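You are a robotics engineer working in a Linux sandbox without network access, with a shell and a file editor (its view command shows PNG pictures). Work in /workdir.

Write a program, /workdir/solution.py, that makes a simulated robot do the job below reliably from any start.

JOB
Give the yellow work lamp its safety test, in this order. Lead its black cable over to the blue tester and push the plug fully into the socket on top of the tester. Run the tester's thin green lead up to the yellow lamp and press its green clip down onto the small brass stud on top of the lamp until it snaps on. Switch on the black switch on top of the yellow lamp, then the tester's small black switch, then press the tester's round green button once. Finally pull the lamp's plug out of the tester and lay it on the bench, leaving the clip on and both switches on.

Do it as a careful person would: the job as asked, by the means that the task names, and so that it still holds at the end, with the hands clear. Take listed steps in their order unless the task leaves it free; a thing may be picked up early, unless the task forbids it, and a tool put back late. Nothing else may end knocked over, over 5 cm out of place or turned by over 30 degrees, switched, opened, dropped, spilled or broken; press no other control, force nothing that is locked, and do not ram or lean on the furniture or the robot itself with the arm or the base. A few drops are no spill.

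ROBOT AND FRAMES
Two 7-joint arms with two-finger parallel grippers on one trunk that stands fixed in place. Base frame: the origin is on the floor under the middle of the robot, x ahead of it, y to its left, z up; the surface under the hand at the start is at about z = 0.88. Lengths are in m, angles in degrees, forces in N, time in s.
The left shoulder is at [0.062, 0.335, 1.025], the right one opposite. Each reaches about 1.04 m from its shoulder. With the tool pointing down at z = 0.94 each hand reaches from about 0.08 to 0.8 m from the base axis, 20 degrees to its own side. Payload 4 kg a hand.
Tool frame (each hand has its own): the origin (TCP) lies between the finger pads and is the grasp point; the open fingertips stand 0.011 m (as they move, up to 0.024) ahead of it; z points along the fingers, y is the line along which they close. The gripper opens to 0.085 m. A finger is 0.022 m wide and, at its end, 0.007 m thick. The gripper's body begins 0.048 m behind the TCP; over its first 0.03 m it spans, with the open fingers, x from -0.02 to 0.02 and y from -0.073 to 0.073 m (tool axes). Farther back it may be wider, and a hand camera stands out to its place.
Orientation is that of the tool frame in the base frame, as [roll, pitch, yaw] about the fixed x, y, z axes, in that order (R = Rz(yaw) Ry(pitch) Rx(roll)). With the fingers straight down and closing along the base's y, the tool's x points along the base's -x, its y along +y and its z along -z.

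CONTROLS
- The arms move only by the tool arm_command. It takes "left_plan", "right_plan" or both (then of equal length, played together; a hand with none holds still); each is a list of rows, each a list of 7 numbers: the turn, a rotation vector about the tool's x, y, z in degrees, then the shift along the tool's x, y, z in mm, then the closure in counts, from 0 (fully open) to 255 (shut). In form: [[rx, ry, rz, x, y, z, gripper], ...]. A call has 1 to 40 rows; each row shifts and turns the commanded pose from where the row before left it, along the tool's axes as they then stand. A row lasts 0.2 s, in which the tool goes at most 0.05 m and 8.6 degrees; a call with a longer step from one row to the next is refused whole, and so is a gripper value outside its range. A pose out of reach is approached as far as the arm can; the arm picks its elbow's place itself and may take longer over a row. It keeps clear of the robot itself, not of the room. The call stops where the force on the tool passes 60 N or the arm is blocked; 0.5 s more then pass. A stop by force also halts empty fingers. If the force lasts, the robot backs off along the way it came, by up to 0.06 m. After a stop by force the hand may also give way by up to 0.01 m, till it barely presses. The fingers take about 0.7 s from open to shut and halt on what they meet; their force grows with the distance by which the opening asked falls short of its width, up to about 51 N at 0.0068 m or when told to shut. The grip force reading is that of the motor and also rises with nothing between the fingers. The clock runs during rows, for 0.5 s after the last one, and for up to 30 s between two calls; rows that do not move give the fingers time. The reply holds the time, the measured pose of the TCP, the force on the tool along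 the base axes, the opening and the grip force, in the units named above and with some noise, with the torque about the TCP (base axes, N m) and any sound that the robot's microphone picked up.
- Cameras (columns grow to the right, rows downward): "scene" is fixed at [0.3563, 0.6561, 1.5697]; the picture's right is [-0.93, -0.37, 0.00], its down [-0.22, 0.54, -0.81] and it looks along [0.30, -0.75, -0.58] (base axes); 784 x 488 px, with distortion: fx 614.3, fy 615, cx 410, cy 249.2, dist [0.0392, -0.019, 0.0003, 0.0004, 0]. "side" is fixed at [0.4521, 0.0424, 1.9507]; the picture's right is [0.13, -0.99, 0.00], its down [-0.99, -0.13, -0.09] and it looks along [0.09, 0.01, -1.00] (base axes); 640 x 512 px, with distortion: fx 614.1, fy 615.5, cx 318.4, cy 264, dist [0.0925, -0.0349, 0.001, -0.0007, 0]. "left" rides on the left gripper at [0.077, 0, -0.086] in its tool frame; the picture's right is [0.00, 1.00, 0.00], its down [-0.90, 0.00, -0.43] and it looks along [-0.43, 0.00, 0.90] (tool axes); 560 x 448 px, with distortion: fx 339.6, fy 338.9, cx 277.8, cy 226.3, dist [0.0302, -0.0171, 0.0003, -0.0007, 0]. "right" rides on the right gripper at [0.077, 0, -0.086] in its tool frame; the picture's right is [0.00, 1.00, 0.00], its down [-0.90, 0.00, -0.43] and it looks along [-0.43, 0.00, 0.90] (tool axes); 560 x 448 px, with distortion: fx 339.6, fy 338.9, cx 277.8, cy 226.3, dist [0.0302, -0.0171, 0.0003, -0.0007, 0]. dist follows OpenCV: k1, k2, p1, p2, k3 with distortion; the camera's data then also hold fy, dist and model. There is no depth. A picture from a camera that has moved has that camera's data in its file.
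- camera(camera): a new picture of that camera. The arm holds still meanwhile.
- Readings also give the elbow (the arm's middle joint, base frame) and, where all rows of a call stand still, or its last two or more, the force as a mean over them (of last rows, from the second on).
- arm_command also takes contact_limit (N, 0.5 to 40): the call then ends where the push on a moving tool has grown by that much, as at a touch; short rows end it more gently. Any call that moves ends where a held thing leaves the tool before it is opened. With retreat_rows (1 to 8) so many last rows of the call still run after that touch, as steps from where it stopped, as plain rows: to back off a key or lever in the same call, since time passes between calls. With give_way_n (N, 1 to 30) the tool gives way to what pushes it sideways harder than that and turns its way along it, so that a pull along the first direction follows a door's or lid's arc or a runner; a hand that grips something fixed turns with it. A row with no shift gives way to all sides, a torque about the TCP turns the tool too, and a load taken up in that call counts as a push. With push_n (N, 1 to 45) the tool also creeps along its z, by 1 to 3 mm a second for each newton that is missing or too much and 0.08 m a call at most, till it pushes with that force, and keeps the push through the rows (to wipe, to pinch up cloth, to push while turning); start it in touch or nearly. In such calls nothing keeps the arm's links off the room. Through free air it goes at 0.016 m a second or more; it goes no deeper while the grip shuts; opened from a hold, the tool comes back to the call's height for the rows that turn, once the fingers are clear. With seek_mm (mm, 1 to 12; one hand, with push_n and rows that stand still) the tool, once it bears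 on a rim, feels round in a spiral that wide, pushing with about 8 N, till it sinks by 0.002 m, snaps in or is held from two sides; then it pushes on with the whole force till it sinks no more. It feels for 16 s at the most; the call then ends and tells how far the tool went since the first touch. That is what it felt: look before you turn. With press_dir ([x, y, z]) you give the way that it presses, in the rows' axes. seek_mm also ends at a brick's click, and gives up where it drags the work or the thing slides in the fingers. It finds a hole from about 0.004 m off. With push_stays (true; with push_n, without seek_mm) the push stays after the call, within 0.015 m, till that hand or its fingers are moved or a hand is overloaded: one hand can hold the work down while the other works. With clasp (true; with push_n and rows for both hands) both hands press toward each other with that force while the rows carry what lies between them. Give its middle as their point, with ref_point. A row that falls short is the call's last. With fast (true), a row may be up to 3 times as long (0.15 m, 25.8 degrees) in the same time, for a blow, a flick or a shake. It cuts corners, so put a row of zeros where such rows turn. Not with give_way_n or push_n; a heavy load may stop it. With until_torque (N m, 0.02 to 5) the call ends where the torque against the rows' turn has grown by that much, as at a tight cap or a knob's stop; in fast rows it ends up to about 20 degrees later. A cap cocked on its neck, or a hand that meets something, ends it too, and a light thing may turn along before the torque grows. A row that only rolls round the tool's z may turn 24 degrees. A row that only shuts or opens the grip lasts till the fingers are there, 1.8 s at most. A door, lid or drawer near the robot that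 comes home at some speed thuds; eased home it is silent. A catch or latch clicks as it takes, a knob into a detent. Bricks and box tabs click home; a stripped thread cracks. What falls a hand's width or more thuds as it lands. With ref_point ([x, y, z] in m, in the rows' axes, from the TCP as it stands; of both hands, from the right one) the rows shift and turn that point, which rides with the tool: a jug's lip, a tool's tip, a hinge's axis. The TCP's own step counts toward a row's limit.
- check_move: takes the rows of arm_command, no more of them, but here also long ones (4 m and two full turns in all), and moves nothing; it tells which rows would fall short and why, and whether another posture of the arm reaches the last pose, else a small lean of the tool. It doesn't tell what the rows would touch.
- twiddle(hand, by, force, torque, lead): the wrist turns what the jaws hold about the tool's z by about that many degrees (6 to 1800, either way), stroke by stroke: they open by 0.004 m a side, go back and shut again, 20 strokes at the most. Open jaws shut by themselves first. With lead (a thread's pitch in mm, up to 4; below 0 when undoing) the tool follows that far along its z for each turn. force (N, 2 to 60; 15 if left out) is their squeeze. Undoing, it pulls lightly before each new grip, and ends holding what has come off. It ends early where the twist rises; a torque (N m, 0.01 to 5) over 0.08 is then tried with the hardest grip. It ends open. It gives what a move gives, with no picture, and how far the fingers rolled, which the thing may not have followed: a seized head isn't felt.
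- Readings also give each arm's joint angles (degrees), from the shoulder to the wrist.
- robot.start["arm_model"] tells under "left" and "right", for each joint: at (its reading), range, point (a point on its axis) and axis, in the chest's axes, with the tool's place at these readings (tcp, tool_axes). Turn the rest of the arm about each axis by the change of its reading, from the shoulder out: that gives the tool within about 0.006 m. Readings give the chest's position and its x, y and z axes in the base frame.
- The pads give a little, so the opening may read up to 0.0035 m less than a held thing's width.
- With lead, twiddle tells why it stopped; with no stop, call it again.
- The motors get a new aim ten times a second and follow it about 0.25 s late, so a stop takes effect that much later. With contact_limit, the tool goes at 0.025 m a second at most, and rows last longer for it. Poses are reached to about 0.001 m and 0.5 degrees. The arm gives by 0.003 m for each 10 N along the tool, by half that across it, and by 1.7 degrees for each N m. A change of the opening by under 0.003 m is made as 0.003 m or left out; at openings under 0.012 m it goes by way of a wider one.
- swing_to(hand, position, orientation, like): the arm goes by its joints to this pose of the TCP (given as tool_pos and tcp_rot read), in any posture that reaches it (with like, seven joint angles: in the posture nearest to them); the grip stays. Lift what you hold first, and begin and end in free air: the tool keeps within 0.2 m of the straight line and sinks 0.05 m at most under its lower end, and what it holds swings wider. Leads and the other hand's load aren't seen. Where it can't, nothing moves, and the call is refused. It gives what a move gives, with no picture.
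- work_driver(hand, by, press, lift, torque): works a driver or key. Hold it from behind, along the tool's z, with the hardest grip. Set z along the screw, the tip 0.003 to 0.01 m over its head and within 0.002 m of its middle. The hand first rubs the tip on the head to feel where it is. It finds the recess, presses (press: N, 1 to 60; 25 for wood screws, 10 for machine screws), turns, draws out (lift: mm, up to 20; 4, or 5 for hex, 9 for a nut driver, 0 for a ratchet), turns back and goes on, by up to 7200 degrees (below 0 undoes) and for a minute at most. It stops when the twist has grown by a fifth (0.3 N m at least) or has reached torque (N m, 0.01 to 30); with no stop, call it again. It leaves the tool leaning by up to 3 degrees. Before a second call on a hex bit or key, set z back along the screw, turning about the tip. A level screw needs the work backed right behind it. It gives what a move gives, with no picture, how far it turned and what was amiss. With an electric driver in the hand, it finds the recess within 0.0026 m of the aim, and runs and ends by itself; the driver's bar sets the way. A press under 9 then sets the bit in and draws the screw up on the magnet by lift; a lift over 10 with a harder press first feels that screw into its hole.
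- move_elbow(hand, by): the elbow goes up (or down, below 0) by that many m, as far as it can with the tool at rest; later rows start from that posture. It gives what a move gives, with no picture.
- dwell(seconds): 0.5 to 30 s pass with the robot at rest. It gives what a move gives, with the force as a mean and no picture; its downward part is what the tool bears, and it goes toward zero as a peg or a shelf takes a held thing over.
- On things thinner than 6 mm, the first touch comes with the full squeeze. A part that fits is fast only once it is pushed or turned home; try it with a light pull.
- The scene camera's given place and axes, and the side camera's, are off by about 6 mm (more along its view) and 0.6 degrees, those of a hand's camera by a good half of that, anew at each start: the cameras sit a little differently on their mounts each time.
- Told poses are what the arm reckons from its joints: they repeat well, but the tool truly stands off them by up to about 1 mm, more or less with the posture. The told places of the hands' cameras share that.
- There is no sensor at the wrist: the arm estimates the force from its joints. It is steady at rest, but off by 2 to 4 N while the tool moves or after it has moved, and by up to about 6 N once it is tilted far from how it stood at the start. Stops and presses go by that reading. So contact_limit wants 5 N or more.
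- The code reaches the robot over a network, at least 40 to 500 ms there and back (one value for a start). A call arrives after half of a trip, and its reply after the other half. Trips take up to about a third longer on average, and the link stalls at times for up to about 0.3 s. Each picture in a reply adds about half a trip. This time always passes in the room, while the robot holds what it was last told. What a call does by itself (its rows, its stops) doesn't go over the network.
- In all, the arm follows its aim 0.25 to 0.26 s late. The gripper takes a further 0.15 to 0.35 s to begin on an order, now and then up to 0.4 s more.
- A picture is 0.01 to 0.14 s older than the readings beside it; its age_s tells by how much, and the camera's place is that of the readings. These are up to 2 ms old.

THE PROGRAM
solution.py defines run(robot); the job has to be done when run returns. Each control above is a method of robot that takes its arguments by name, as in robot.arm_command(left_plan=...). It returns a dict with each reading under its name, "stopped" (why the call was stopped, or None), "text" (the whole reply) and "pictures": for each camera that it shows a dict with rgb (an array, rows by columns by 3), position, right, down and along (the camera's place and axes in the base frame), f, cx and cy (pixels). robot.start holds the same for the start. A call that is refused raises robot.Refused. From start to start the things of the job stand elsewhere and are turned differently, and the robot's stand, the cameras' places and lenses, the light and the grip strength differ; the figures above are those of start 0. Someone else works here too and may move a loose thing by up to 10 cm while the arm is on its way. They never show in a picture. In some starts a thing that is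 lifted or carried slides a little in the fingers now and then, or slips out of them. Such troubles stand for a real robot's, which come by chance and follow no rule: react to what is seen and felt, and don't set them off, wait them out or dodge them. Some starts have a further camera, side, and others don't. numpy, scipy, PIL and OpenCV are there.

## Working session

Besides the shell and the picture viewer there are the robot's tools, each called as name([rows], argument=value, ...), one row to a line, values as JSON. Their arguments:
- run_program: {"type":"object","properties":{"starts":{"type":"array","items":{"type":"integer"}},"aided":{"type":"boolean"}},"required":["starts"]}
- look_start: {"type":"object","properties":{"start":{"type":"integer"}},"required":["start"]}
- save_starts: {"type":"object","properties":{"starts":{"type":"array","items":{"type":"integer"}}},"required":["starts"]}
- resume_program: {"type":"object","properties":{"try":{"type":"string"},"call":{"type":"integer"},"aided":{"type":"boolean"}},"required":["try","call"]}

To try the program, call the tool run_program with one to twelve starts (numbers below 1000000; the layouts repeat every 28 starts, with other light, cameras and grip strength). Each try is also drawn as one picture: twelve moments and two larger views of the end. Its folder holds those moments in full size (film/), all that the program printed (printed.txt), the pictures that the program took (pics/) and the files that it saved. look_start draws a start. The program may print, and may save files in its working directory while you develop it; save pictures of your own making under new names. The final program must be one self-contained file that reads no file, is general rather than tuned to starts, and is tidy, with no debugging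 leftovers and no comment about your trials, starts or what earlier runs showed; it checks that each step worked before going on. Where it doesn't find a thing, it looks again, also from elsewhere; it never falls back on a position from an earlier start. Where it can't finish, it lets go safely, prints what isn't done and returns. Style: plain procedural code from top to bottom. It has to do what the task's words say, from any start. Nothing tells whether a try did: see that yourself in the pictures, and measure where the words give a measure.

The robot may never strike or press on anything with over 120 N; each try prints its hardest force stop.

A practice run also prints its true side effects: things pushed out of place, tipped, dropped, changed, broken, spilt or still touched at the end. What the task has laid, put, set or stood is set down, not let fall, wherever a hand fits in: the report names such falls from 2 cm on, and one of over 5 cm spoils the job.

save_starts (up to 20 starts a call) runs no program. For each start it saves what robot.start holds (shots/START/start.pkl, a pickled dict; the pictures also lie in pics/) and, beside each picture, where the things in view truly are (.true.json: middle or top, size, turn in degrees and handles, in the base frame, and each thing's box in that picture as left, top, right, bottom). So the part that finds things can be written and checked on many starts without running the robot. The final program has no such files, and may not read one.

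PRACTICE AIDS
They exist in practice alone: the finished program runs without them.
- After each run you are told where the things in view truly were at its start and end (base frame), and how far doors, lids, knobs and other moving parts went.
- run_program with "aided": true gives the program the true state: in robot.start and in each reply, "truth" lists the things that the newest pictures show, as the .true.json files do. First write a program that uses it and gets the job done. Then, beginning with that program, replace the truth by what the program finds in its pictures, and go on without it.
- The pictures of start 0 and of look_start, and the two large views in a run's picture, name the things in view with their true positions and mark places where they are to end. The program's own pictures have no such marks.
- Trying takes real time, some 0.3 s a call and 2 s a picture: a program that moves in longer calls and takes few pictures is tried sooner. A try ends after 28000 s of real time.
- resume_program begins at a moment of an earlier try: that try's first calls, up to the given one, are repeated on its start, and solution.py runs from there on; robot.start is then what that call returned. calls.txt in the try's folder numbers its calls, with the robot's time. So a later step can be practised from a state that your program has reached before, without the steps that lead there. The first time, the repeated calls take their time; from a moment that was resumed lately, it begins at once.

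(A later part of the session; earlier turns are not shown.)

resume_program(try="017_start7", call=35, aided=true)

```text
start 7: the program ran to its end; ended at 105 s after 29 calls; force stops 0; side effects: task lamp plug is still touched; task lamp cord is still touched; picture: runs/021_start7/film.png
truly, at the start (base frame, m): yellow task lamp plug middle [0.822, 0.161, 0.902], turned -116.0 degrees; test outlet on top of the appliance tester middle [0.55, -0.195, 0.958], turned 90.0 degrees; yellow task lamp middle [0.55, 0.272, 0.967], turned 169.0 degrees; yellow task lamp switch middle [0.551, 0.277, 1.06], turned to -0.0 degrees (shut 0.0, open 60.0); appliance tester power switch middle [0.515, -0.035, 0.95], turned to -0.0 degrees (shut 0.0, open 60.0); appliance tester test button middle [0.52, -0.09, 0.944], slid to -0.0 (shut 0.0, open 0.004); voltage pen switch middle [0.367, -0.333, 0.908], turned to -0.0 degrees (shut 0.0, open 60.0); voltage pen middle [0.357, -0.385, 0.891], turned 170.0 degrees; heat gun dial middle [0.455, -0.6, 1.095], turned to 0.0 degrees (shut 0.0, open 120.0); electrician bench second drawer middle [0.476, -0.312, 0.762], slid to 0.0 (shut 0.0, open 0.34); earth test lead middle [0.409, -0.034, 0.883]; heat gun lead middle [0.712, -0.528, 1.041]; red task lamp switch middle [0.595, 0.43, 1.06], turned to -0.0 degrees (shut 0.0, open 60.0); green earth clip middle [0.47, 0.12, 0.897], turned -90.0 degrees; white flex offcut middle [0.332, 0.025, 0.883]; ceiling rose middle [0.71, 0.21, 1.467], turned -88.0 degrees
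truly, at the end (base frame, m): yellow task lamp plug middle [0.55, -0.195, 0.984], turned -90.0 degrees; test outlet on top of the appliance tester middle [0.55, -0.195, 0.958], turned 90.0 degrees; yellow task lamp middle [0.55, 0.272, 0.967], turned 169.0 degrees; yellow task lamp switch middle [0.551, 0.277, 1.06], turned to -0.0 degrees (shut 0.0, open 60.0); appliance tester power switch middle [0.515, -0.035, 0.95], turned to -0.0 degrees (shut 0.0, open 60.0); appliance tester test button middle [0.52, -0.09, 0.944], slid to -0.0 (shut 0.0, open 0.004); yellow task lamp lead middle [0.578, -0.038, 0.929]; appliance tester lead middle [0.757, -0.199, 0.917]; earth test lead middle [0.409, -0.034, 0.883]; voltage pen switch middle [0.367, -0.333, 0.908], turned to -0.0 degrees (shut 0.0, open 60.0); electrician bench second drawer middle [0.476, -0.312, 0.762], slid to 0.0 (shut 0.0, open 0.34); voltage pen middle [0.357, -0.385, 0.891], turned 170.0 degrees; appliance tester plug middle [0.841, -0.17, 1.04], turned -90.0 degrees; heat gun dial middle [0.455, -0.6, 1.095], turned to 0.0 degrees (shut 0.0, open 120.0); white flex offcut middle [0.332, 0.025, 0.883]; green earth clip middle [0.47, 0.12, 0.897], turned -90.0 degrees
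truly, parts that move: yellow task lamp switch turns from 0 (shut) to 60 (open) degrees: -0 at the start, -0 to -0 on the way, -0 at the end; appliance tester power switch turns from 0 (shut) to 60 (open) degrees: -0 at the start, -0 to -0 on the way, -0 at the end; appliance tester test button slides from 0 (shut) to 4 (open) mm: -0 at the start, -0 to -0 on the way, -0 at the end; voltage pen switch turns from 0 (shut) to 60 (open) degrees: -0 at the start, -0 to -0 on the way, -0 at the end; heat gun dial turns from 0 (shut) to 120 (open) degrees: 0 at the start, 0 to 0 on the way, 0 at the end; electrician bench second drawer slides from 0 (shut) to 340 (open) mm: 0 at the start, 0 to 0 on the way, 0 at the end; red task lamp switch turns from 0 (shut) to 60 (open) degrees: -0 at the start, -0 to -0 on the way, -0 at the end
 [-178.0, -41.6, -1.5] F [-8.3, 7.3, 44.5] T [-0.18, -0.05, 0.0] None []
push 45 0 -1 [0.5394, -0.1955, 1.0051] [-179.6, -41.7, -0.1] F [-7.0, 4.6, 45.0] T [0.84, 0.31, 0.25] None []
push 45 0 -1 [0.5394, -0.1945, 1.0055] [177.7, -41.5, 1.7] F [-6.7, 3.6, 44.0] T [1.37, 0.1, 0.43] None []
push 45 0 1 [0.5394, -0.1951, 1.0053] [179.1, -41.7, 0.7] F [-8.0, 6.0, 44.3] T [0.38, 0.21, 0.21] None []
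[([0.55, -0.195, 0.983], 1, [0.961, 1.006])]
push 45 1 1 [0.5403, -0.195, 1.0057] [179.2, -39.9, 0.3] F [-7.1, 6.5, 44.8] T [0.38, -0.61, 0.05] None []
push 45 1 -1 [0.5395, -0.1951, 1.0054] [179.5, -41.5, 0.3] F [-6.1, 6.3, 44.5] T [0.39, 0.2, 0.09] None []
push 45 1 -1 [0.5384, -0.1953, 1.0045] [180.0, -43.9, 0.1] F [-6.7, 7.3, 44.6] T [0.42, 0.64, 0.0] None []
push 45 1 1 [0.5392, -0.1955, 1.0048] [179.9, -42.4, 0.2] F [-5.8, 6.4, 44.7] T [0.67, -0.06, 0.44] None []
[([0.55, -0.195, 0.983], 1, [0.96, 1.006])]
push 45 3 1 [0.5394, -0.1955, 1.0048] [179.9, -42.2, 0.2] F [-10.8, 8.7, 44.3] T [0.6, -0.03, 0.41] None []
push 45 3 -1 [0.5393, -0.1955, 1.0048] [179.8, -42.4, 0.3] F [-5.9, 6.4, 44.7] T [0.62, -0.05, 0.46] None []
push 45 3 -1 [0.5392, -0.1954, 1.0048] [179.8, -42.5, 0.4] F [-0.5, 3.8, 43.9] T [0.69, -0.16, 0.47] None []
push 45 3 1 [0.5393, -0.1954, 1.0048] [179.7, -42.2, 0.4] F [-5.8, 6.4, 44.6] T [0.65, -0.1, 0.46] None []
[([0.55, -0.195, 0.983], 1, [0.96, 1.006])]
push 45 4 1 [0.5393, -0.1953, 1.0048] [179.6, -42.3, 0.4] F [-3.6, 1.6, 44.2] T [0.67, -0.1, 0.56] None []
push 45 4 -1 [0.5394, -0.1954, 1.0048] [179.6, -42.2, 0.5] F [-5.8, 6.4, 44.7] T [0.63, -0.06, 0.48] None []
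push 45 4 -1 [0.5394, -0.1954, 1.0048] [179.7, -42.2, 0.5] F [-8.1, 11.4, 45.0] T [0.54, -0.06, 0.37] None []
push 45 4 1 [0.5394, -0.1954, 1.0048] [179.7, -42.2, 0.4] F [-5.8, 6.5, 44.6] T [0.63, -0.06, 0.46] None []
[([0.55, -0.195, 0.983], 1, [0.96, 1.006])]
push 45 2 1 [0.5395, -0.1957, 1.0047] [-179.9, -42.4, 1.4] F [-6.0, 9.6, 44.9] T [0.63, -0.29, -1.4] None []
push 45 2 -1 [0.5395, -0.1955, 1.0047] [-180.0, -42.2, 0.7] F [-4.6, 5.1, 45.0] T [0.77, 0.01, 0.5] None []
push 45 2 -1 [0.5389, -0.195, 1.0047] [179.8, -42.3, -1.5] F [-5.2, 2.5, 44.8] T [0.84, -0.19, 1.65] None []
push 45 2 1 [0.5394, -0.1953, 1.0048] [179.7, -41.8, -0.3] F [-5.9, 5.9, 44.3] T [0.63, -0.04, -0.03] None []
[([0.55, -0.195, 0.983], 1, [0.961, 1.006])]
push 2  [0.5399, -0.1955, 1.0052] [-179.6, -40.8, -0.8] F [1.0, -2.1, 4.1] T [0.05, -0.34, 0.12] None []
[([0.55, -0.195, 0.984], 2, [0.96, 1.007])]
```

resume_program(try="017_start7", call=52, aided=true)

```text
start 7: the program ran to its end; ended at 138 s after 29 calls; force stops 0; side effects: task lamp plug is still touched; picture: runs/022_start7/film.png
truly, at the start (base frame, m): yellow task lamp plug middle [0.822, 0.161, 0.902], turned -116.0 degrees; test outlet on top of the appliance tester middle [0.55, -0.195, 0.958], turned 90.0 degrees; yellow task lamp middle [0.55, 0.272, 0.967], turned 169.0 degrees; yellow task lamp switch middle [0.551, 0.277, 1.06], turned to -0.0 degrees (shut 0.0, open 60.0); appliance tester power switch middle [0.515, -0.035, 0.95], turned to -0.0 degrees (shut 0.0, open 60.0); appliance tester test button middle [0.52, -0.09, 0.944], slid to -0.0 (shut 0.0, open 0.004); voltage pen switch middle [0.367, -0.333, 0.908], turned to -0.0 degrees (shut 0.0, open 60.0); voltage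 pen middle [0.357, -0.385, 0.891], turned 170.0 degrees; heat gun dial middle [0.455, -0.6, 1.095], turned to 0.0 degrees (shut 0.0, open 120.0); electrician bench second drawer middle [0.476, -0.312, 0.762], slid to 0.0 (shut 0.0, open 0.34); earth test lead middle [0.409, -0.034, 0.883]; heat gun lead middle [0.712, -0.528, 1.041]; red task lamp switch middle [0.595, 0.43, 1.06], turned to -0.0 degrees (shut 0.0, open 60.0); green earth clip middle [0.47, 0.12, 0.897], turned -90.0 degrees; white flex offcut middle [0.332, 0.025, 0.883]; ceiling rose middle [0.71, 0.21, 1.467], turned -88.0 degrees
truly, at the end (base frame, m): yellow task lamp plug middle [0.55, -0.195, 0.982], turned -90.0 degrees; test outlet on top of the appliance tester middle [0.55, -0.195, 0.958], turned 90.0 degrees; yellow task lamp middle [0.55, 0.272, 0.967], turned 169.0 degrees; yellow task lamp switch middle [0.551, 0.277, 1.06], turned to -0.0 degrees (shut 0.0, open 60.0); appliance tester power switch middle [0.515, -0.035, 0.95], turned to -0.0 degrees (shut 0.0, open 60.0); appliance tester test button middle [0.52, -0.09, 0.944], slid to -0.0 (shut 0.0, open 0.004); yellow task lamp lead middle [0.578, -0.038, 0.929]; appliance tester lead middle [0.757, -0.199, 0.917]; earth test lead middle [0.409, -0.034, 0.883]; voltage pen switch middle [0.367, -0.333, 0.908], turned to -0.0 degrees (shut 0.0, open 60.0); red task lamp switch middle [0.595, 0.43, 1.06], turned to -0.0 degrees (shut 0.0, open 60.0); appliance tester plug middle [0.841, -0.17, 1.04], turned -90.0 degrees; voltage pen middle [0.357, -0.385, 0.891], turned 170.0 degrees; electrician bench second drawer middle [0.476, -0.312, 0.762], slid to 0.0 (shut 0.0, open 0.34); white flex offcut middle [0.332, 0.025, 0.883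]; green earth clip middle [0.47, 0.12, 0.897], turned -90.0 degrees
truly, parts that move: yellow task lamp switch turns from 0 (shut) to 60 (open) degrees: -0 at the start, -0 to -0 on the way, -0 at the end; appliance tester power switch turns from 0 (shut) to 60 (open) degrees: -0 at the start, -0 to -0 on the way, -0 at the end; appliance tester test button slides from 0 (shut) to 4 (open) mm: -0 at the start, -0 to -0 on the way, -0 at the end; voltage pen switch turns from 0 (shut) to 60 (open) degrees: -0 at the start, -0 to -0 on the way, -0 at the end; heat gun dial turns from 0 (shut) to 120 (open) degrees: 0 at the start, 0 to 0 on the way, 0 at the end; electrician bench second drawer slides from 0 (shut) to 340 (open) mm: 0 at the start, 0 to 0 on the way, 0 at the end; red task lamp switch turns from 0 (shut) to 60 (open) degrees: -0 at the start, -0 to -0 on the way, -0 at the end
, 0.2] F [-8.6, -7.3, 44.4] T [0.13, 0.59, -0.05] None []
push 45 0 -1 [0.5495, -0.1948, 1.0289] [-179.7, -0.4, 0.3] F [-7.9, -6.2, 44.6] T [0.25, 0.54, 0.02] None []
push 45 0 -1 [0.5494, -0.1938, 1.0288] [177.5, -0.7, 0.4] F [-7.9, -4.6, 45.8] T [0.24, 0.68, 0.16] None []
push 45 0 1 [0.5495, -0.1947, 1.0289] [180.0, -0.8, 0.3] F [-8.2, -6.0, 43.7] T [0.21, 0.82, 0.1] None []
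[([0.55, -0.195, 0.982], 1, [0.959, 1.005])]
push 45 1 1 [0.5506, -0.1948, 1.0285] [-179.9, 1.5, 0.3] F [-5.9, -6.4, 44.9] T [0.24, 0.15, 0.05] None []
push 45 1 -1 [0.5495, -0.1949, 1.0287] [-179.6, -0.6, 0.3] F [-7.8, -6.8, 45.9] T [0.3, 0.61, 0.06] None []
push 45 1 -1 [0.5485, -0.195, 1.0293] [-180.0, -3.6, 0.3] F [-10.2, -6.3, 44.6] T [0.21, 0.56, -0.03] None []
push 45 1 1 [0.5494, -0.1949, 1.0288] [-179.6, -0.7, 0.3] F [-8.2, -6.1, 46.1] T [0.12, 0.49, -0.01] None []
[([0.55, -0.195, 0.982], 1, [0.959, 1.005])]
push 45 3 1 [0.5497, -0.1949, 1.0288] [-179.7, -0.2, 0.3] F [-12.5, -6.0, 45.7] T [0.13, 0.61, -0.12] None []
push 45 3 -1 [0.5495, -0.195, 1.0288] [-179.6, -0.7, 0.3] F [-8.0, -5.7, 44.7] T [0.13, 0.59, -0.1] None []
push 45 3 -1 [0.5489, -0.1953, 1.0287] [-179.7, -1.1, 0.4] F [-4.2, -6.8, 46.1] T [0.15, 0.5, -0.04] None []
push 45 3 1 [0.5493, -0.1952, 1.0286] [-179.7, -0.5, 0.3] F [-9.5, -7.1, 45.1] T [0.13, 0.62, -0.14] None []
[([0.55, -0.195, 0.982], 2, [0.959, 1.005])]
push 45 4 1 [0.5493, -0.1952, 1.0287] [-179.9, -0.6, 0.3] F [-8.4, -9.4, 45.3] T [0.09, 0.59, -0.09] None []
push 45 4 -1 [0.5493, -0.1952, 1.0287] [-179.7, -0.7, 0.3] F [-8.0, -7.0, 44.9] T [0.13, 0.57, -0.12] None []
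push 45 4 -1 [0.5493, -0.1954, 1.0286] [-179.4, -0.6, 0.4] F [-9.0, -3.4, 44.6] T [0.22, 0.58, -0.2] None []
push 45 4 1 [0.5493, -0.1953, 1.0287] [-179.7, -0.7, 0.3] F [-8.0, -6.9, 45.0] T [0.15, 0.58, -0.16] None []
[([0.55, -0.195, 0.982], 2, [0.959, 1.005])]
push 45 2 1 [0.5493, -0.1946, 1.0286] [-179.8, -0.6, 3.9] F [-7.5, -5.1, 44.7] T [0.15, 0.57, -0.21] None []
push 45 2 -1 [0.5496, -0.1951, 1.0286] [-179.8, -0.6, 0.6] F [-7.3, -5.7, 44.4] T [0.12, 0.53, 0.17] None []
push 45 2 -1 [0.5496, -0.1956, 1.0285] [-179.9, -0.9, -3.3] F [-8.4, -6.4, 45.9] T [0.03, 0.51, 0.25] None []
push 45 2 1 [0.5498, -0.1951, 1.0284] [-179.6, -0.7, -0.1] F [-7.9, -5.7, 44.2] T [-0.03, 0.46, -0.04] None []
[([0.55, -0.195, 0.982], 2, [0.959, 1.005])]
push 2  [0.5502, -0.1949, 1.029] [-179.7, -0.1, 0.2] F [-0.7, -1.8, 3.0] T [0.03, -0.18, 0.09] None []
[([0.55, -0.195, 0.982], 2, [0.959, 1.005])]
```

```bash
cd /workdir && ls dev dev/parts runs | head -120 && wc -l dev/parts/*.py && cat dev/build.sh && cat dev/x_base.py dev/x_push.py
```

```text
dev:
base.py
build.sh
cf.py
dbg.py
ed.py
geo.py
grips.py
lg.sh
lib.py
model0.py
mont.py
off.py
parts
parts_013
parts_016
pm.py
res.sh
rv.py
summ.py
t_ik.py
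trace.py
x_base.py
x_collect.py
x_film.py
x_mech.py
x_pull.py
x_push.py
x_tog.py

dev/parts:
00_head.py
10_geometry.py
20_arm.py
30_room.py
40_motion.py
50_camera.py
55_vision.py
60_find.py
70_carry.py
80_steps.py
99_run.py

runs:
003_start0
004_start0
005_start17
006_start17
007_start17
008_start0
009_start0
010_start0
011_start17
012_start0
012_start1
012_start15
012_start23
013_start1
013_start13
013_start15
013_start18
013_start19
013_start20
013_start21
013_start23
013_start26
013_start27
013_start3
013_start8
014_start1
015_start1
016_start1
016_start15
016_start19
016_start2
016_start20
016_start3
016_start4
016_start5
016_start6
016_start7
016_start8
016_start9
017_start10
017_start11
017_start12
017_start14
017_start16
017_start19
017_start20
017_start22
017_start24
017_start25
017_start4
017_start7
018_start19
018_start20
018_start4
019_start7
020_start7
021_start7
022_start7
   66 dev/parts/00_head.py
   97 dev/parts/10_geometry.py
   94 dev/parts/20_arm.py
  120 dev/parts/30_room.py
  221 dev/parts/40_motion.py
   80 dev/parts/50_camera.py
  185 dev/parts/55_vision.py
  323 dev/parts/60_find.py
  251 dev/parts/70_carry.py
  304 dev/parts/80_steps.py
   61 dev/parts/99_run.py
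 1802 total
#!/bin/bash
cd /workdir
cat dev/parts/*.py "$@" > solution.py
python3 -m py_compile solution.py && wc -l solution.py

def begin(robot):
    start = robot.start
    known.clear()
    known.update({"robot": robot, "reading": start, "model": MODEL, "chest": np.array(start["chest position"]),
                  "fixed cameras": ["scene"],
                  "random": np.random.default_rng(0), "closure": dict.fromkeys(HANDS, 0), "mount error": {}, "gain": {}, "sounds": [], "tried": [], "clip is on": False})
    known["aim"] = {hand: measured(hand) for hand in HANDS}
def note(s, h):
    r = known['reading']
    print(s, r['time_s'], r[h + '_tool_pos'], r[h + '_tcp_rot'], np.round(r[h + '_joint angles'], 1).tolist(), 'F', r[h + '_wrist_force'], 'T', r[h + '_ft_torque'], 'w', r[h + '_width'], r['stopped'], known['sounds'])

def note(s, h):
    r = known['reading']
    print(s, r[h + '_tool_pos'], r[h + '_tcp_rot'], 'F', r[h + '_wrist_force'], 'T', r[h + '_ft_torque'], r['stopped'], known['sounds'])
def see():
    print([(t['centre'], t['tilt'], t['foot_top_z']) for t in call('camera', camera='scene')['truth'] if 'lamp plug' in t['name']])
def push(h, n, rows, tag=''):
    R = aim(h)[:3, :3]
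    send(h, [np.r_[R.T @ r[:3], R.T @ r[3:]] for r in np.array(rows, float)] + [np.zeros(6)] * 3, push_n=n, press_dir=(-R[2]).tolist())
    note(f'push {n} {tag}', h)
def run(robot):
    begin(robot); h = min(HANDS, key=lambda h: measured(h)[2, 3]); known['closure'][h] = 255
    note('start', h)
    push(h, 45, [np.zeros(6)] * 4); see()
    for axis, size in ((0, 1.5), (1, 1.5), (3, 1.5), (4, 1.5), (2, 2)):
        for sign in (1, -1, -1, 1):
            push(h, 45, [np.eye(6)[axis] * size * sign] * 2, f'{axis} {sign}')
            if heard('snap'): break
        see()
        if heard('snap'): break
    push(h, 2, [np.zeros(6)] * 2); see()
```

```bash
cd /workdir && cat dev/parts/00_head.py dev/parts/10_geometry.py dev/parts/20_arm.py dev/parts/30_room.py dev/parts/40_motion.py
```

```text
"""Safety test of the yellow work lamp, for a robot with two arms.

All lengths are in metres, angles in degrees and forces in newtons. Poses are 4 x 4 matrices in the base frame.
"""
import itertools
import math

import cv2
import numpy as np
from scipy.optimize import least_squares
from scipy.spatial.distance import cdist
from scipy.spatial.transform import Rotation

HANDS = ("left", "right")
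UP = np.array([0.0, 0.0, 1.0])
BENCH_Z = 0.88
OPEN = 0.085
WRIST_TO_TCP = 0.3095
CAMERA_PLACE = np.array([0.077, 0.0, -0.086])
CAMERA_SIGHT = np.array([-0.34, 0.0, 0.94])

# The tester's frame lies on the bench under its socket; the tester is bolted to the bench.
BENCH_TOP = ((-0.25, -0.45, -0.1), (0.335, 0.7, 0.4))
FIXTURES = {
    "tester": ((-0.082, -0.062, 0.0), (0.082, 0.202, 0.061)),
    "plate": ((-0.1, -0.08, 0.0), (0.1, 0.222, 0.008)),
    "socket": ((-0.043, -0.043, 0.0), (0.043, 0.043, 0.097)),
    "tester switch": ((-0.05, 0.15, 0.0), (-0.01, 0.17, 0.082)),
    "button": ((-0.043, 0.092, 0.0), (-0.017, 0.118, 0.07)),
    "wall": ((0.335, -2.0, 0.0), (0.6, 1.0, 1.0)),
    "shelf": ((0.104, -2.0, 0.537), (0.6, 0.72, 0.8)),
    "free outlet": ((0.295, 0.247, 0.112), (0.4, 0.343, 0.208)),
    "tester's outlet": ((0.265, -0.025, 0.09), (0.4, 0.075, 0.208)),
    "lamp's outlet": ((0.265, 0.515, 0.09), (0.4, 0.615, 0.208)),
    "heat gun": ((-0.125, -0.48, 0.0), (0.2, -0.345, 0.37)),
    "heat gun's lead": ((0.15, -0.42, 0.0), (0.4, -0.165, 0.26)),
}

# A lamp's frame lies on the bench under its middle; x points to the stud, y to its back.
LAMP_PARTS = {
    "head": ((-0.061, -0.026, 0.0), (0.061, 0.026, 0.17)),
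    "yoke": ((-0.08, -0.016, 0.0), (0.08, 0.016, 0.135)),
    "foot": ((-0.07, -0.052, 0.0), (0.07, 0.052, 0.014)),
    "switch": ((-0.008, -0.016, 0.17), (0.008, 0.016, 0.193)),
}

# The plug's frame lies in the middle of its body; the pins point along -z and the cable leaves along -y.
PLUG_HALF = np.array([0.0177, 0.0197, 0.0134])
PIN_TIPS = np.array([[-0.0095, 0, -0.031], [0.0095, 0, -0.031]])

# Places in the frames of the tester and of the lamp.
SOCKET = np.array([0.0, 0.0, 0.097])
PLUG_HOME = np.array([0.0, 0.0, 0.109])
BUTTON = np.array([-0.03, 0.105, 0.068])
DISPLAY = np.array([0.04, 0.125, 0.062])
TESTER_PIVOT = np.array([-0.03, 0.16, 0.061])
LEAD_START = np.array([-0.05, 0.21, 0.03])
LAMP_PIVOT = np.array([0.0, 0.0, 0.171])
STUD = np.array([0.04, 0.0, 0.172])
CLIP_HOME = np.array([0.04, 0.0, 0.191])

# Poses of the left hand for a look over the whole bench (position, heading, tilt); the right hand mirrors them.
SURVEY = (((0.45, 0.23, 1.19), 80, 15), ((0.45, 0.2, 1.21), 0, 10),
          ((0.5, 0.19, 1.25), -30, 35), ((0.45, 0.25, 1.27), -10, 52))

known = {}


# ---------------------------------------------------------------- geometry

def unit(vector):
    vector = np.asarray(vector, float)
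    return vector / np.maximum(np.linalg.norm(vector, axis=-1, keepdims=True), 1e-12)


def wrapped(degrees):
    return (degrees + 180.0) % 360.0 - 180.0


def bearing(vector):
    """Compass angle of a vector's horizontal part, in degrees."""
    return np.degrees(np.arctan2(vector[..., 1], vector[..., 0]))


def level(degrees):
    """The horizontal unit vector with this bearing."""
    return np.array([math.cos(math.radians(degrees)), math.sin(math.radians(degrees)), 0.0])


def angle_between(first, second):
    return np.degrees(np.arccos(np.clip(np.sum(unit(first) * unit(second), axis=-1), -1, 1)))


def turn(axis, degrees):
    return Rotation.from_rotvec(unit(axis) * math.radians(degrees)).as_matrix()


def frame(rotation=np.eye(3), position=(0, 0, 0)):
    pose = np.eye(4)
    pose[:3, :3] = rotation
    pose[:3, 3] = position
    return pose


def small_move(six):
    """The pose made of a shift (m) and a rotation vector (rad)."""
    return frame(Rotation.from_rotvec(six[3:]).as_matrix(), six[:3])


def shifted(pose, by):
    return frame(position=by) @ pose


def backed(pose, distance):
    """A tool pose drawn back along its fingers."""
    return pose @ frame(position=(0, 0, -distance))


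def placed(pose, points):
    return np.asarray(points, float) @ pose[:3, :3].T + pose[:3, 3]


def inverse(pose):
    return frame(pose[:3, :3].T, -pose[:3, :3].T @ pose[:3, 3])


def turn_between(first, second):
    trace = np.sum(first[..., :3, :3] * second[..., :3, :3], axis=(-2, -1))
    return np.degrees(np.arccos(np.clip((trace - 1) / 2, -1, 1)))


def distance_between(first, second):
    return np.linalg.norm(first[..., :3, 3] - second[..., :3, 3], axis=-1)


def tool_pose(position, heading, tilt, roll=0.0):
    """Fingers leaning by tilt toward heading; with no roll the camera is on the upper side."""
    down = np.diag([1.0, -1.0, -1.0])
    return frame(turn(UP, heading) @ turn([0, 1, 0], -tilt) @ down @ turn(UP, roll), position)


def between(first, second, shares):
    """Poses on the straight way from first to second; both may be stacks of poses."""
    first, second = np.broadcast_arrays(first, second)
    spin = Rotation.from_matrix(np.swapaxes(first[..., :3, :3], -1, -2) @ second[..., :3, :3]).as_rotvec()
    poses = []
    for share in shares:
        pose = first + share * (second - first)
        pose[..., :3, :3] = first[..., :3, :3] @ Rotation.from_rotvec(spin * share).as_matrix()
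        poses.append(pose)
    return poses


def box(pose, low, high):
    """An obstacle: a box between two corners given in the axes of pose."""
    low, high = np.array(low, float), np.array(high, float)
    return inverse(pose @ frame(position=(low + high) / 2)), (high - low) / 2


def box_distance(obstacle, points):
    to_box, half = obstacle
    beyond = np.abs(placed(to_box, points)) - half
    return np.linalg.norm(np.maximum(beyond, 0), axis=-1) + np.minimum(beyond.max(axis=-1), 0)


# ---------------------------------------------------------------- model of the arms

def arm_chain(hand, angles):
    """Tool poses, joint points and joint axes for a stack of joint angles."""
    model = known["model"][hand]
    count = len(angles)
    rotation, origin = np.tile(np.eye(3), (count, 1, 1)), np.tile(known["chest"], (count, 1))
    points, axes = np.empty((count, 7, 3)), np.empty((count, 7, 3))
    for joint in range(7):
        point, axis = np.array(model["point"][joint]), unit(model["axis"][joint])
        points[:, joint], axes[:, joint] = rotation @ point + origin, rotation @ axis
        angle = np.radians(angles[:, joint] - model["at"][joint])[:, None, None]
        skew = np.cross(np.eye(3), axis)
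        rotation = rotation @ (np.eye(3) + np.sin(angle) * skew + (1 - np.cos(angle)) * (skew @ skew))
        origin = points[:, joint] - rotation @ point
    tool = np.tile(np.eye(4), (count, 1, 1))
    tool[:, :3, :3] = rotation @ unit(model["tool_axes"]).T
    tool[:, :3, 3] = rotation @ model["tcp"] + origin
    return tool, points, axes


def jacobian(tool, points, axes):
    return np.concatenate([np.cross(axes, tool[:, None, :3, 3] - points), axes], axis=2).transpose(0, 2, 1)


def pose_error(tool, goal):
    spin = goal[:, :3, :3] @ tool[:, :3, :3].transpose(0, 2, 1)
    return np.hstack([goal[:, :3, 3] - tool[:, :3, 3], Rotation.from_matrix(spin).as_rotvec()])


def step_joints(hand, angles, goal, rounds):
    """Joint angles nearer to the goal poses by the least joint motion, as the arm chooses them."""
    for _ in range(rounds):
        tool, points, axes = arm_chain(hand, angles)
        slope = jacobian(tool, points, axes)
        pull = np.linalg.solve(slope @ slope.transpose(0, 2, 1) + 1e-4 * np.eye(6), pose_error(tool, goal)[..., None])
        change = np.degrees(slope.transpose(0, 2, 1) @ pull)[..., 0]
        angles = angles + change / np.maximum(1, np.abs(change).max(axis=1, keepdims=True) / 25)
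    return angles


def elbow_up(hand, goal):
    """Joint angles for a stack of tool poses, with the elbow above the line from shoulder to wrist."""
    _, points, _ = arm_chain(hand, np.zeros((1, 7)))
    upper, fore = np.linalg.norm(points[0, 3] - points[0, 1]), np.linalg.norm(points[0, 5] - points[0, 3])
    line = goal[:, :3, 3] - WRIST_TO_TCP * goal[:, :3, 2] - points[0, 1]
    span = np.clip(np.linalg.norm(line, axis=1), 0.2, upper + fore - 0.004)
    angles = np.zeros((len(goal), 7))
    angles[:, 0] = -bearing(line) if hand == "left" else bearing(line)
    angles[:, 1] = angle_between(line, UP) - np.degrees(np.arccos((upper**2 + span**2 - fore**2) / (2 * upper * span)))
    angles[:, 3] = 180 - np.degrees(np.arccos((upper**2 + fore**2 - span**2) / (2 * upper * fore)))
    angles[:, 5] = 45.0
    for _ in range(12):
        tool, points, axes = arm_chain(hand, angles)
        wrist = axes[:, 4:].transpose(0, 2, 1)
        normal = wrist.transpose(0, 2, 1) @ wrist + 0.02 * np.eye(3)
        change = np.degrees(np.linalg.solve(normal, wrist.transpose(0, 2, 1) @ pose_error(tool, goal)[:, 3:, None]))
        angles[:, 4:] += np.clip(change[..., 0], -35, 35)
    return step_joints(hand, angles, goal, 5)


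def elbow_aside(points):
    """How far the elbow stands off the upright plane through shoulder and wrist."""
    return np.abs(np.sum((points[:, 3] - points[:, 1]) * unit(np.cross(points[:, 5] - points[:, 1], UP)), axis=1))


def tip_reach(width):
    """How far the fingertips stand ahead of the TCP at this opening."""
    return 0.024 - 0.013 * (width / OPEN) ** 2.3


def hand_balls(width):
    """Balls (x, y, z, radius) in the tool frame that cover the hand at this opening."""
    tip, half = tip_reach(width), width / 2
    finger = [(x, half + 0.004, tip - back, 0.004) for x in (-0.007, 0.007) for back in (0.004, 0.016, 0.03)]
    finger += [(0, half + 0.013, tip - 0.036, 0.014), (0, 0.5 * half + 0.028, tip - 0.058, 0.02),
               (0, 0.25 * half + 0.042, -0.07, 0.021), (0.06, 0.027, -0.172, 0.034), (-0.048, 0.01, -0.1, 0.021)]
    body = [(0, 0, -0.075, 0.032), (0, 0, -0.11, 0.042), (0.083, 0, -0.098, 0.025), (-0.048, 0, -0.125, 0.027)]
    body += [(0, 0, z, 0.048) for z in (-0.15, -0.19, -0.23, -0.27)]
    return np.array(finger + [(x, -y, z, radius) for x, y, z, radius in finger] + body)


def arm_balls(tool, points, width, load=None):
    """Centres and radii of balls that cover hand, load and arm, for stacks of postures."""
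    balls = hand_balls(width) if load is None else np.vstack([hand_balls(width), load])
    centres = [balls[:, :3] @ tool[:, :3, :3].transpose(0, 2, 1) + tool[:, None, :3, 3]]
    radii = [balls[:, 3]]
    for first, last, sizes in ((1, 3, (0.055, 0.05, 0.05, 0.05, 0.055, 0.07)), (3, 5, (0.06, 0.047, 0.045, 0.05, 0.06))):
        share = np.linspace(0, 1, len(sizes) + 1)[1:, None]
        centres.append(points[:, None, first] * (1 - share) + points[:, None, last] * share)
        radii.append(sizes)
    return np.concatenate(centres, axis=1), np.concatenate(radii)


# ---------------------------------------------------------------- what the arms must keep off

def named_boxes():
    """Boxes round the furniture and round the things found so far, with some room to spare."""
    boxes = {"bench": box(frame(), (0.24, -2, 0.7), (1.2, 0.7, BENCH_Z)),
             "trunk": box(frame(), (-0.2, -0.42, 0.7), (0.17, 0.42, 0.9))}
    if "tester" in known:
        for name, (low, high) in FIXTURES.items():
            boxes[name] = box(known["tester"], low, high)
    for name in ("lamp", "other lamp"):
        if name in known:
            spare = 0.0 if name == "lamp" else 0.012
            for part, (low, high) in LAMP_PARTS.items():
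                boxes[f"{name} {part}"] = box(known[name], np.array(low) - spare, np.array(high) + spare)
    if "clip" in known:
        boxes["clip"] = box(known["clip"], (-0.0115, -0.0115, -0.017), (0.0115, 0.0115, 0.018))
    if "plug" in known:
        boxes["plug"] = box(known["plug"], -PLUG_HALF - 0.002, PLUG_HALF + 0.002)
    return boxes


def obstacles(leave_out=()):
    return [obstacle for name, obstacle in named_boxes().items() if name not in leave_out]


def boxes_of(*words):
    return [obstacle for name, obstacle in named_boxes().items() if name.endswith(words)]


def room_at(points, boxes):
    return np.min([box_distance(obstacle, points) for obstacle in boxes], axis=0)


def clearance(hand, angles, width, load=None, leave_out=()):
    """Least room between the arm and anything else for a stack of postures; negative past a joint's limit."""
    tool, points, _ = arm_chain(hand, angles)
    centres, radii = arm_balls(tool, points, width, load)
    room = (room_at(centres, obstacles(leave_out)) - radii).min(axis=1)
    if "other arm" not in leave_out:
        other = other_hand(hand)
        other_tool, other_points, _ = arm_chain(other, joints(other)[None])
        other_centres, other_radii = arm_balls(other_tool, other_points, OPEN)
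        big = other_radii > 0.012
        gaps = cdist(centres.reshape(-1, 3), other_centres[0, big]) - other_radii[big]
        room = np.minimum(room, (gaps.min(axis=1).reshape(len(angles), -1) - radii).min(axis=1) - 0.025)
    limits = np.array(known["model"][hand]["range"]) + [3, -3]
    limits[3, 0] = 16.0
    outside = ((angles < limits[:, 0]) | (angles > limits[:, 1])).any(axis=1)
    return np.where(outside, -1.0, room)


def awkwardness(hand, poses, width, load=None, leave_out=()):
    """A cost for each of these tool poses with the elbow up; infinite where it is blocked or out of reach."""
    cost = np.full(len(poses), np.inf)
    wrist = poses[:, :3, 3] - WRIST_TO_TCP * poses[:, :3, 2]
    near = np.flatnonzero((np.linalg.norm(wrist - shoulder(hand), axis=1) < 0.725) & (poses[:, 2, 2] < 0.3))
    if len(near):
        angles = elbow_up(hand, poses[near])
        room = clearance(hand, angles, width, load, leave_out)
        fine = np.abs(pose_error(arm_chain(hand, angles)[0], poses[near])).max(axis=1) < 0.001
        fine &= (np.abs(angles[:, 5]) > 12) & (room > 0.001)
        strains = [1 - room / 0.025, 1.5 - angles[:, 3] / 35, angles[:, 3] / 15 - 7.3, np.abs(angles[:, 4]) / 50 - 0.7,
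                   np.minimum(1.8 - angles[:, 5] / 22, 1.9), np.abs(angles[:, 6]) / 50 - 2]
        cost[near[fine]] = (np.maximum(strains, 0) ** 2).sum(axis=0)[fine]
    return cost


def effort(hand, poses):
    """A cost for the leverage that an upright push or pull at these tool poses has on shoulder and wrist."""
    reach = np.linalg.norm(poses[:, :2, 3] - shoulder(hand)[:2], axis=1)
    return (reach / 0.6) ** 4 + 4 * (1 - poses[:, 2, 2] ** 2) ** 2


def trace(hand, routes, width, load=None, leave_out=()):
    """Plays routes (lists of poses from the present one on) on the model; gives a cost each, infinite if blocked."""
    routes = np.asarray(routes)
    angles = np.tile(joints(hand), (len(routes), 1))
    first = arm_chain(hand, angles[:1])[0][0]
    least = min(0.001, clearance(hand, angles[:1], width, load, leave_out)[0] - 0.001)
    cost, alive, behind = np.zeros(len(routes)), np.arange(len(routes)), np.tile(first, (len(routes), 1, 1))
    for leg in range(routes.shape[1]):
        error = pose_error(behind, routes[:, leg])
        length = np.linalg.norm(error[:, :3], axis=1) + 0.15 * np.linalg.norm(error[:, 3:], axis=1)
        steps = int(length[alive].max() / 0.02) + 1
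        for goal in between(behind, routes[:, leg], np.arange(1, steps + 1) / steps):
            moved = step_joints(hand, angles[alive], goal[alive], 3)
            room = clearance(hand, moved, width, load, leave_out)
            tool, points, _ = arm_chain(hand, moved)
            fine = np.abs(pose_error(tool, goal[alive])).max(axis=1) < 0.002
            swing = np.abs(moved - angles[alive]).max(axis=1)
            cramped = np.clip(1 - room / 0.04, 0, 1) ** 2 + np.clip(1 - moved[:, 3] / 30, 0, 1)
            cramped += np.clip(1 - np.abs(moved[:, 5]) / 25, 0, 1) + (elbow_aside(points) / 0.25) ** 2
            cost[alive] += length[alive] / steps * (1 + 6 * cramped) + 0.002 * swing
            angles[alive] = moved
            alive = alive[fine & (room > least) & (swing < 25)]
            if not len(alive):
                return np.full(len(routes), np.inf)
        behind = routes[:, leg]
    return np.where(np.isin(np.arange(len(routes)), alive), cost, np.inf)


def detours(hand, goal, count, spread):
    """Routes to goal over two poses on the way, scattered round the straight way and round the joints' way."""
    start, random = aim(hand), known["random"]
    shares = np.array([[1 / 3], [2 / 3]])
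    by_joints = arm_chain(hand, joints(hand) * (1 - shares) + elbow_up(hand, goal[None]) * shares)[0]
    ways = [np.array(between(start, goal, shares[:, 0])), by_joints]
    routes = [[*way, goal] for way in ways]
    for index in range(count):
        size = spread * random.uniform(0.15, 1)
        common = random.normal(0, 0.08, 3) + [-0.03, 0, 0.08]
        vias = []
        for via, end in zip(ways[index % 2], (start, goal)):
            near_end = via[:3, 3] + random.uniform(0, 1) * (end[:3, 3] - via[:3, 3])
            spin = Rotation.from_rotvec(size * random.normal(0, 0.25, 3)).as_matrix()
            vias.append(frame(spin @ via[:3, :3], near_end + size * (common + random.normal(0, 0.04, 3))))
        routes.append([*vias, goal])
    return np.array(routes)


# ---------------------------------------------------------------- moving the arms

def other_hand(hand):
    return HANDS[hand == "left"]


def shoulder(hand):
    return np.array(known["model"][hand]["point"][1]) + known["chest"]


def joints(hand):
    return np.array(known["reading"][f"{hand}_joint angles"], float)


def measured(hand):
    reading = known["reading"]
    rotation = Rotation.from_euler("xyz", reading[f"{hand}_tcp_rot"], degrees=True).as_matrix()
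    return frame(rotation, reading[f"{hand}_tool_pos"])


def aim(hand):
    """The pose that the hand was last told to take."""
    return known["aim"][hand]


def force(hand):
    return np.array(known["reading"][f"{hand}_wrist_force"], float)


def opening(hand):
    return known["reading"][f"{hand}_width"]


def call(control, **arguments):
    """Uses one of the robot's controls and keeps the readings and the sounds of its reply."""
    reply = getattr(known["robot"], control)(**arguments)
    known["sounds"] += [line for line in reply["text"].splitlines() if line.startswith("heard")]
    if control != "camera":
        known["reading"] = reply
    return reply


def listen():
    known["sounds"] = []


def heard(sound):
    """Whether there was such a sound since listening began."""
    return any(sound in line for line in known["sounds"])


def plan_of(hand, rows):
    return {f"{hand}_plan": [[float(value) for value in row] + [known["closure"][hand]] for row in rows]}


def send(hand, rows, **options):
    """Plays rows on one hand; tells whether they ran to their end."""
    for first in range(0, len(rows), 40):
        call("arm_command", **plan_of(hand, rows[first:first + 40]), **options)
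        if known["reading"]["stopped"] or "push_n" in options:
            known["aim"][hand] = measured(hand)
            return not known["reading"]["stopped"]
    return True


def rows_along(start, poses, pace):
    rows = []
    for goal in poses:
        shift = goal[:3, 3] - start[:3, 3]
        spin = Rotation.from_matrix(start[:3, :3].T @ goal[:3, :3]).as_rotvec(degrees=True)
        count = int(max(np.linalg.norm(shift) / pace, np.linalg.norm(spin) / min(8.0, 300 * pace))) + 1
        for pose in between(start, goal, np.arange(count) / count):
            rows.append(np.r_[spin / count, 1000 * pose[:3, :3].T @ shift / count])
        start = goal
    return rows


def move(hand, *poses, pace=0.035, **options):
    """Straight moves through these poses, at pace metres a row; tells whether nothing stopped them."""
    rows = rows_along(aim(hand), poses, pace)
    known["aim"][hand] = poses[-1]
    return send(hand, rows + [np.zeros(6)], **options)


def move_both(goals):
    """Straight moves of both hands at once, well above the bench."""
    rows = {hand: rows_along(aim(hand), [goals[hand]], 0.04) for hand in HANDS}
    count = max(map(len, rows.values())) + 1
    plans = [plan_of(hand, rows[hand] + [np.zeros(6)] * (count - len(rows[hand]))) for hand in HANDS]
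    call("arm_command", **plans[0], **plans[1])
    known["aim"] = {hand: measured(hand) if known["reading"]["stopped"] else goals[hand] for hand in HANDS}


def off_aim(hand):
    return distance_between(aim(hand), measured(hand)) > 0.003 or turn_between(aim(hand), measured(hand)) > 1.5


def forget_strain(hand):
    """In free air: lets the arm catch up with its aim, or else makes the aim agree with the arm."""
    if off_aim(hand):
        send(hand, [np.zeros(6)] * 3)
    if off_aim(hand):
        known["aim"][hand] = measured(hand)


def settle_at(hand, goal, pace=0.015):
    """Moves to a pose in free air and takes out what the arm misses it by."""
    move(hand, goal, pace=pace)
    for _ in range(2):
        if distance_between(goal, measured(hand)) < 0.0009 and turn_between(goal, measured(hand)) < 0.9:
            break
        move(hand, between(aim(hand), aim(hand) @ inverse(measured(hand)) @ goal, [0.75])[0])


def want_fingers(hand, width):
    """Sets the opening that the next rows ask for."""
    known["closure"][hand] = int(np.clip(round(255 * (1 - width / OPEN)), 0, 255))


def set_fingers(hand, width):
    want_fingers(hand, width)
    send(hand, [np.zeros(6)])


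def press(hand, push, rows=7, **options):
    """Pushes straight down with this force."""
    down = -aim(hand)[2, :3]
    send(hand, [np.zeros(6)] * rows, push_n=push, press_dir=down.tolist(), **options)


def press_till_snap(hand, pushes):
    """Presses harder and harder till something snaps in, then eases off; tells whether it did."""
    for push in pushes:
        if not heard("snap"):
            press(hand, push)
    if not heard("snap") and force(hand)[2] > 38:
        send(hand, [np.r_[0, 0, 0, -aim(hand)[2, :3]]] * 5 + [np.zeros(6)] * 2)
    press(hand, 2, rows=5)
    return heard("snap")


def raise_elbow(hand):
    ideal = arm_chain(hand, elbow_up(hand, aim(hand)[None]))[1][0, 3]
    elbow = np.array(known["reading"][f"{hand}_elbow"])
    if np.linalg.norm(ideal - elbow) > 0.06 and ideal[2] - elbow[2] > 0.005:
        try:
            call("move_elbow", hand=hand, by=float(ideal[2] - elbow[2]))
        except known["robot"].Refused:
            return


def travel(hand, goal, load=None, leave_out=(), pace=0.04, extra_cost=None):
    """Takes the hand to a pose by a way that is clear of everything known; tells whether it got there."""
    forget_strain(hand)
    width = max(opening(hand), OPEN * (1 - known["closure"][hand] / 255))
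    for count, spread in ((40, 0.7), (200, 1.3), (400, 1.8)):
        routes = detours(hand, goal, count, spread)
        cost = trace(hand, routes, width, load, leave_out)
        if extra_cost:
            cost = cost + [extra_cost(route) for route in routes]
        if np.isfinite(cost.min()):
            if not move(hand, *routes[np.argmin(cost)], pace=pace):
                return False
            raise_elbow(hand)
            forget_strain(hand)
            if 0.003 < distance_between(goal, aim(hand)) < 0.03:
                move(hand, goal, pace=0.01)
            return distance_between(goal, measured(hand)) < 0.008
    return False


def mirrored(hand, position, heading, tilt):
    """A pose of the left hand, or its mirror image for the right one."""
    side = 1 if hand == "left" else -1
    return tool_pose(np.array(position) * [1, side, 1], side * heading, tilt)


def rest_pose(hand):
    return mirrored(hand, (0.42, 0.36, 1.27), 0, 35)


def swing(hand, goal, angles):
    """Takes the hand to a pose by its joints, in the posture nearest to these angles, if the arm can."""
    orientation = Rotation.from_matrix(goal[:3, :3]).as_euler("xyz", degrees=True)
    try:
        call("swing_to", hand=hand, position=goal[:3, 3].tolist(), orientation=orientation.tolist(), like=angles.tolist())
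    except known["robot"].Refused:
        return
    known["aim"][hand] = measured(hand) if known["reading"]["stopped"] else goal


def swing_to_rest(hand):
    """Swings a hand that is well above the bench to its rest, in the posture with the elbow up."""
    swing(hand, rest_pose(hand), elbow_up(hand, rest_pose(hand)[None])[0])
    forget_strain(hand)


def swing_elbow_in(hand):
    """Swings the elbow inward with the tool at rest; that shares an upward pull out among the shoulder's joints."""
    goal, angles = aim(hand), joints(hand)[None]
    upright = elbow_up(hand, goal[None])[0]
    for _ in range(6):
        for _ in range(4):
            free = np.linalg.svd(jacobian(*arm_chain(hand, angles))[0])[2][-1]
            angles = step_joints(hand, angles + 6 * np.sign(free[0]) * free, goal[None], 2)
        if joints(hand)[0] - upright[0] > 41 or clearance(hand, angles, opening(hand))[0] < 0.005:
            break
        swing(hand, goal, angles[0])
    forget_strain(hand)


def park(hand):
    """Takes an empty hand back to its rest."""
    goal = rest_pose(hand)
    if (distance_between(aim(hand), goal) > 0.01 or turn_between(aim(hand), goal) > 3) and not travel(hand, goal):
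        return False
    if np.abs(joints(hand) - elbow_up(hand, goal[None])[0]).max() > 20:
        swing_to_rest(hand)
    return True
```

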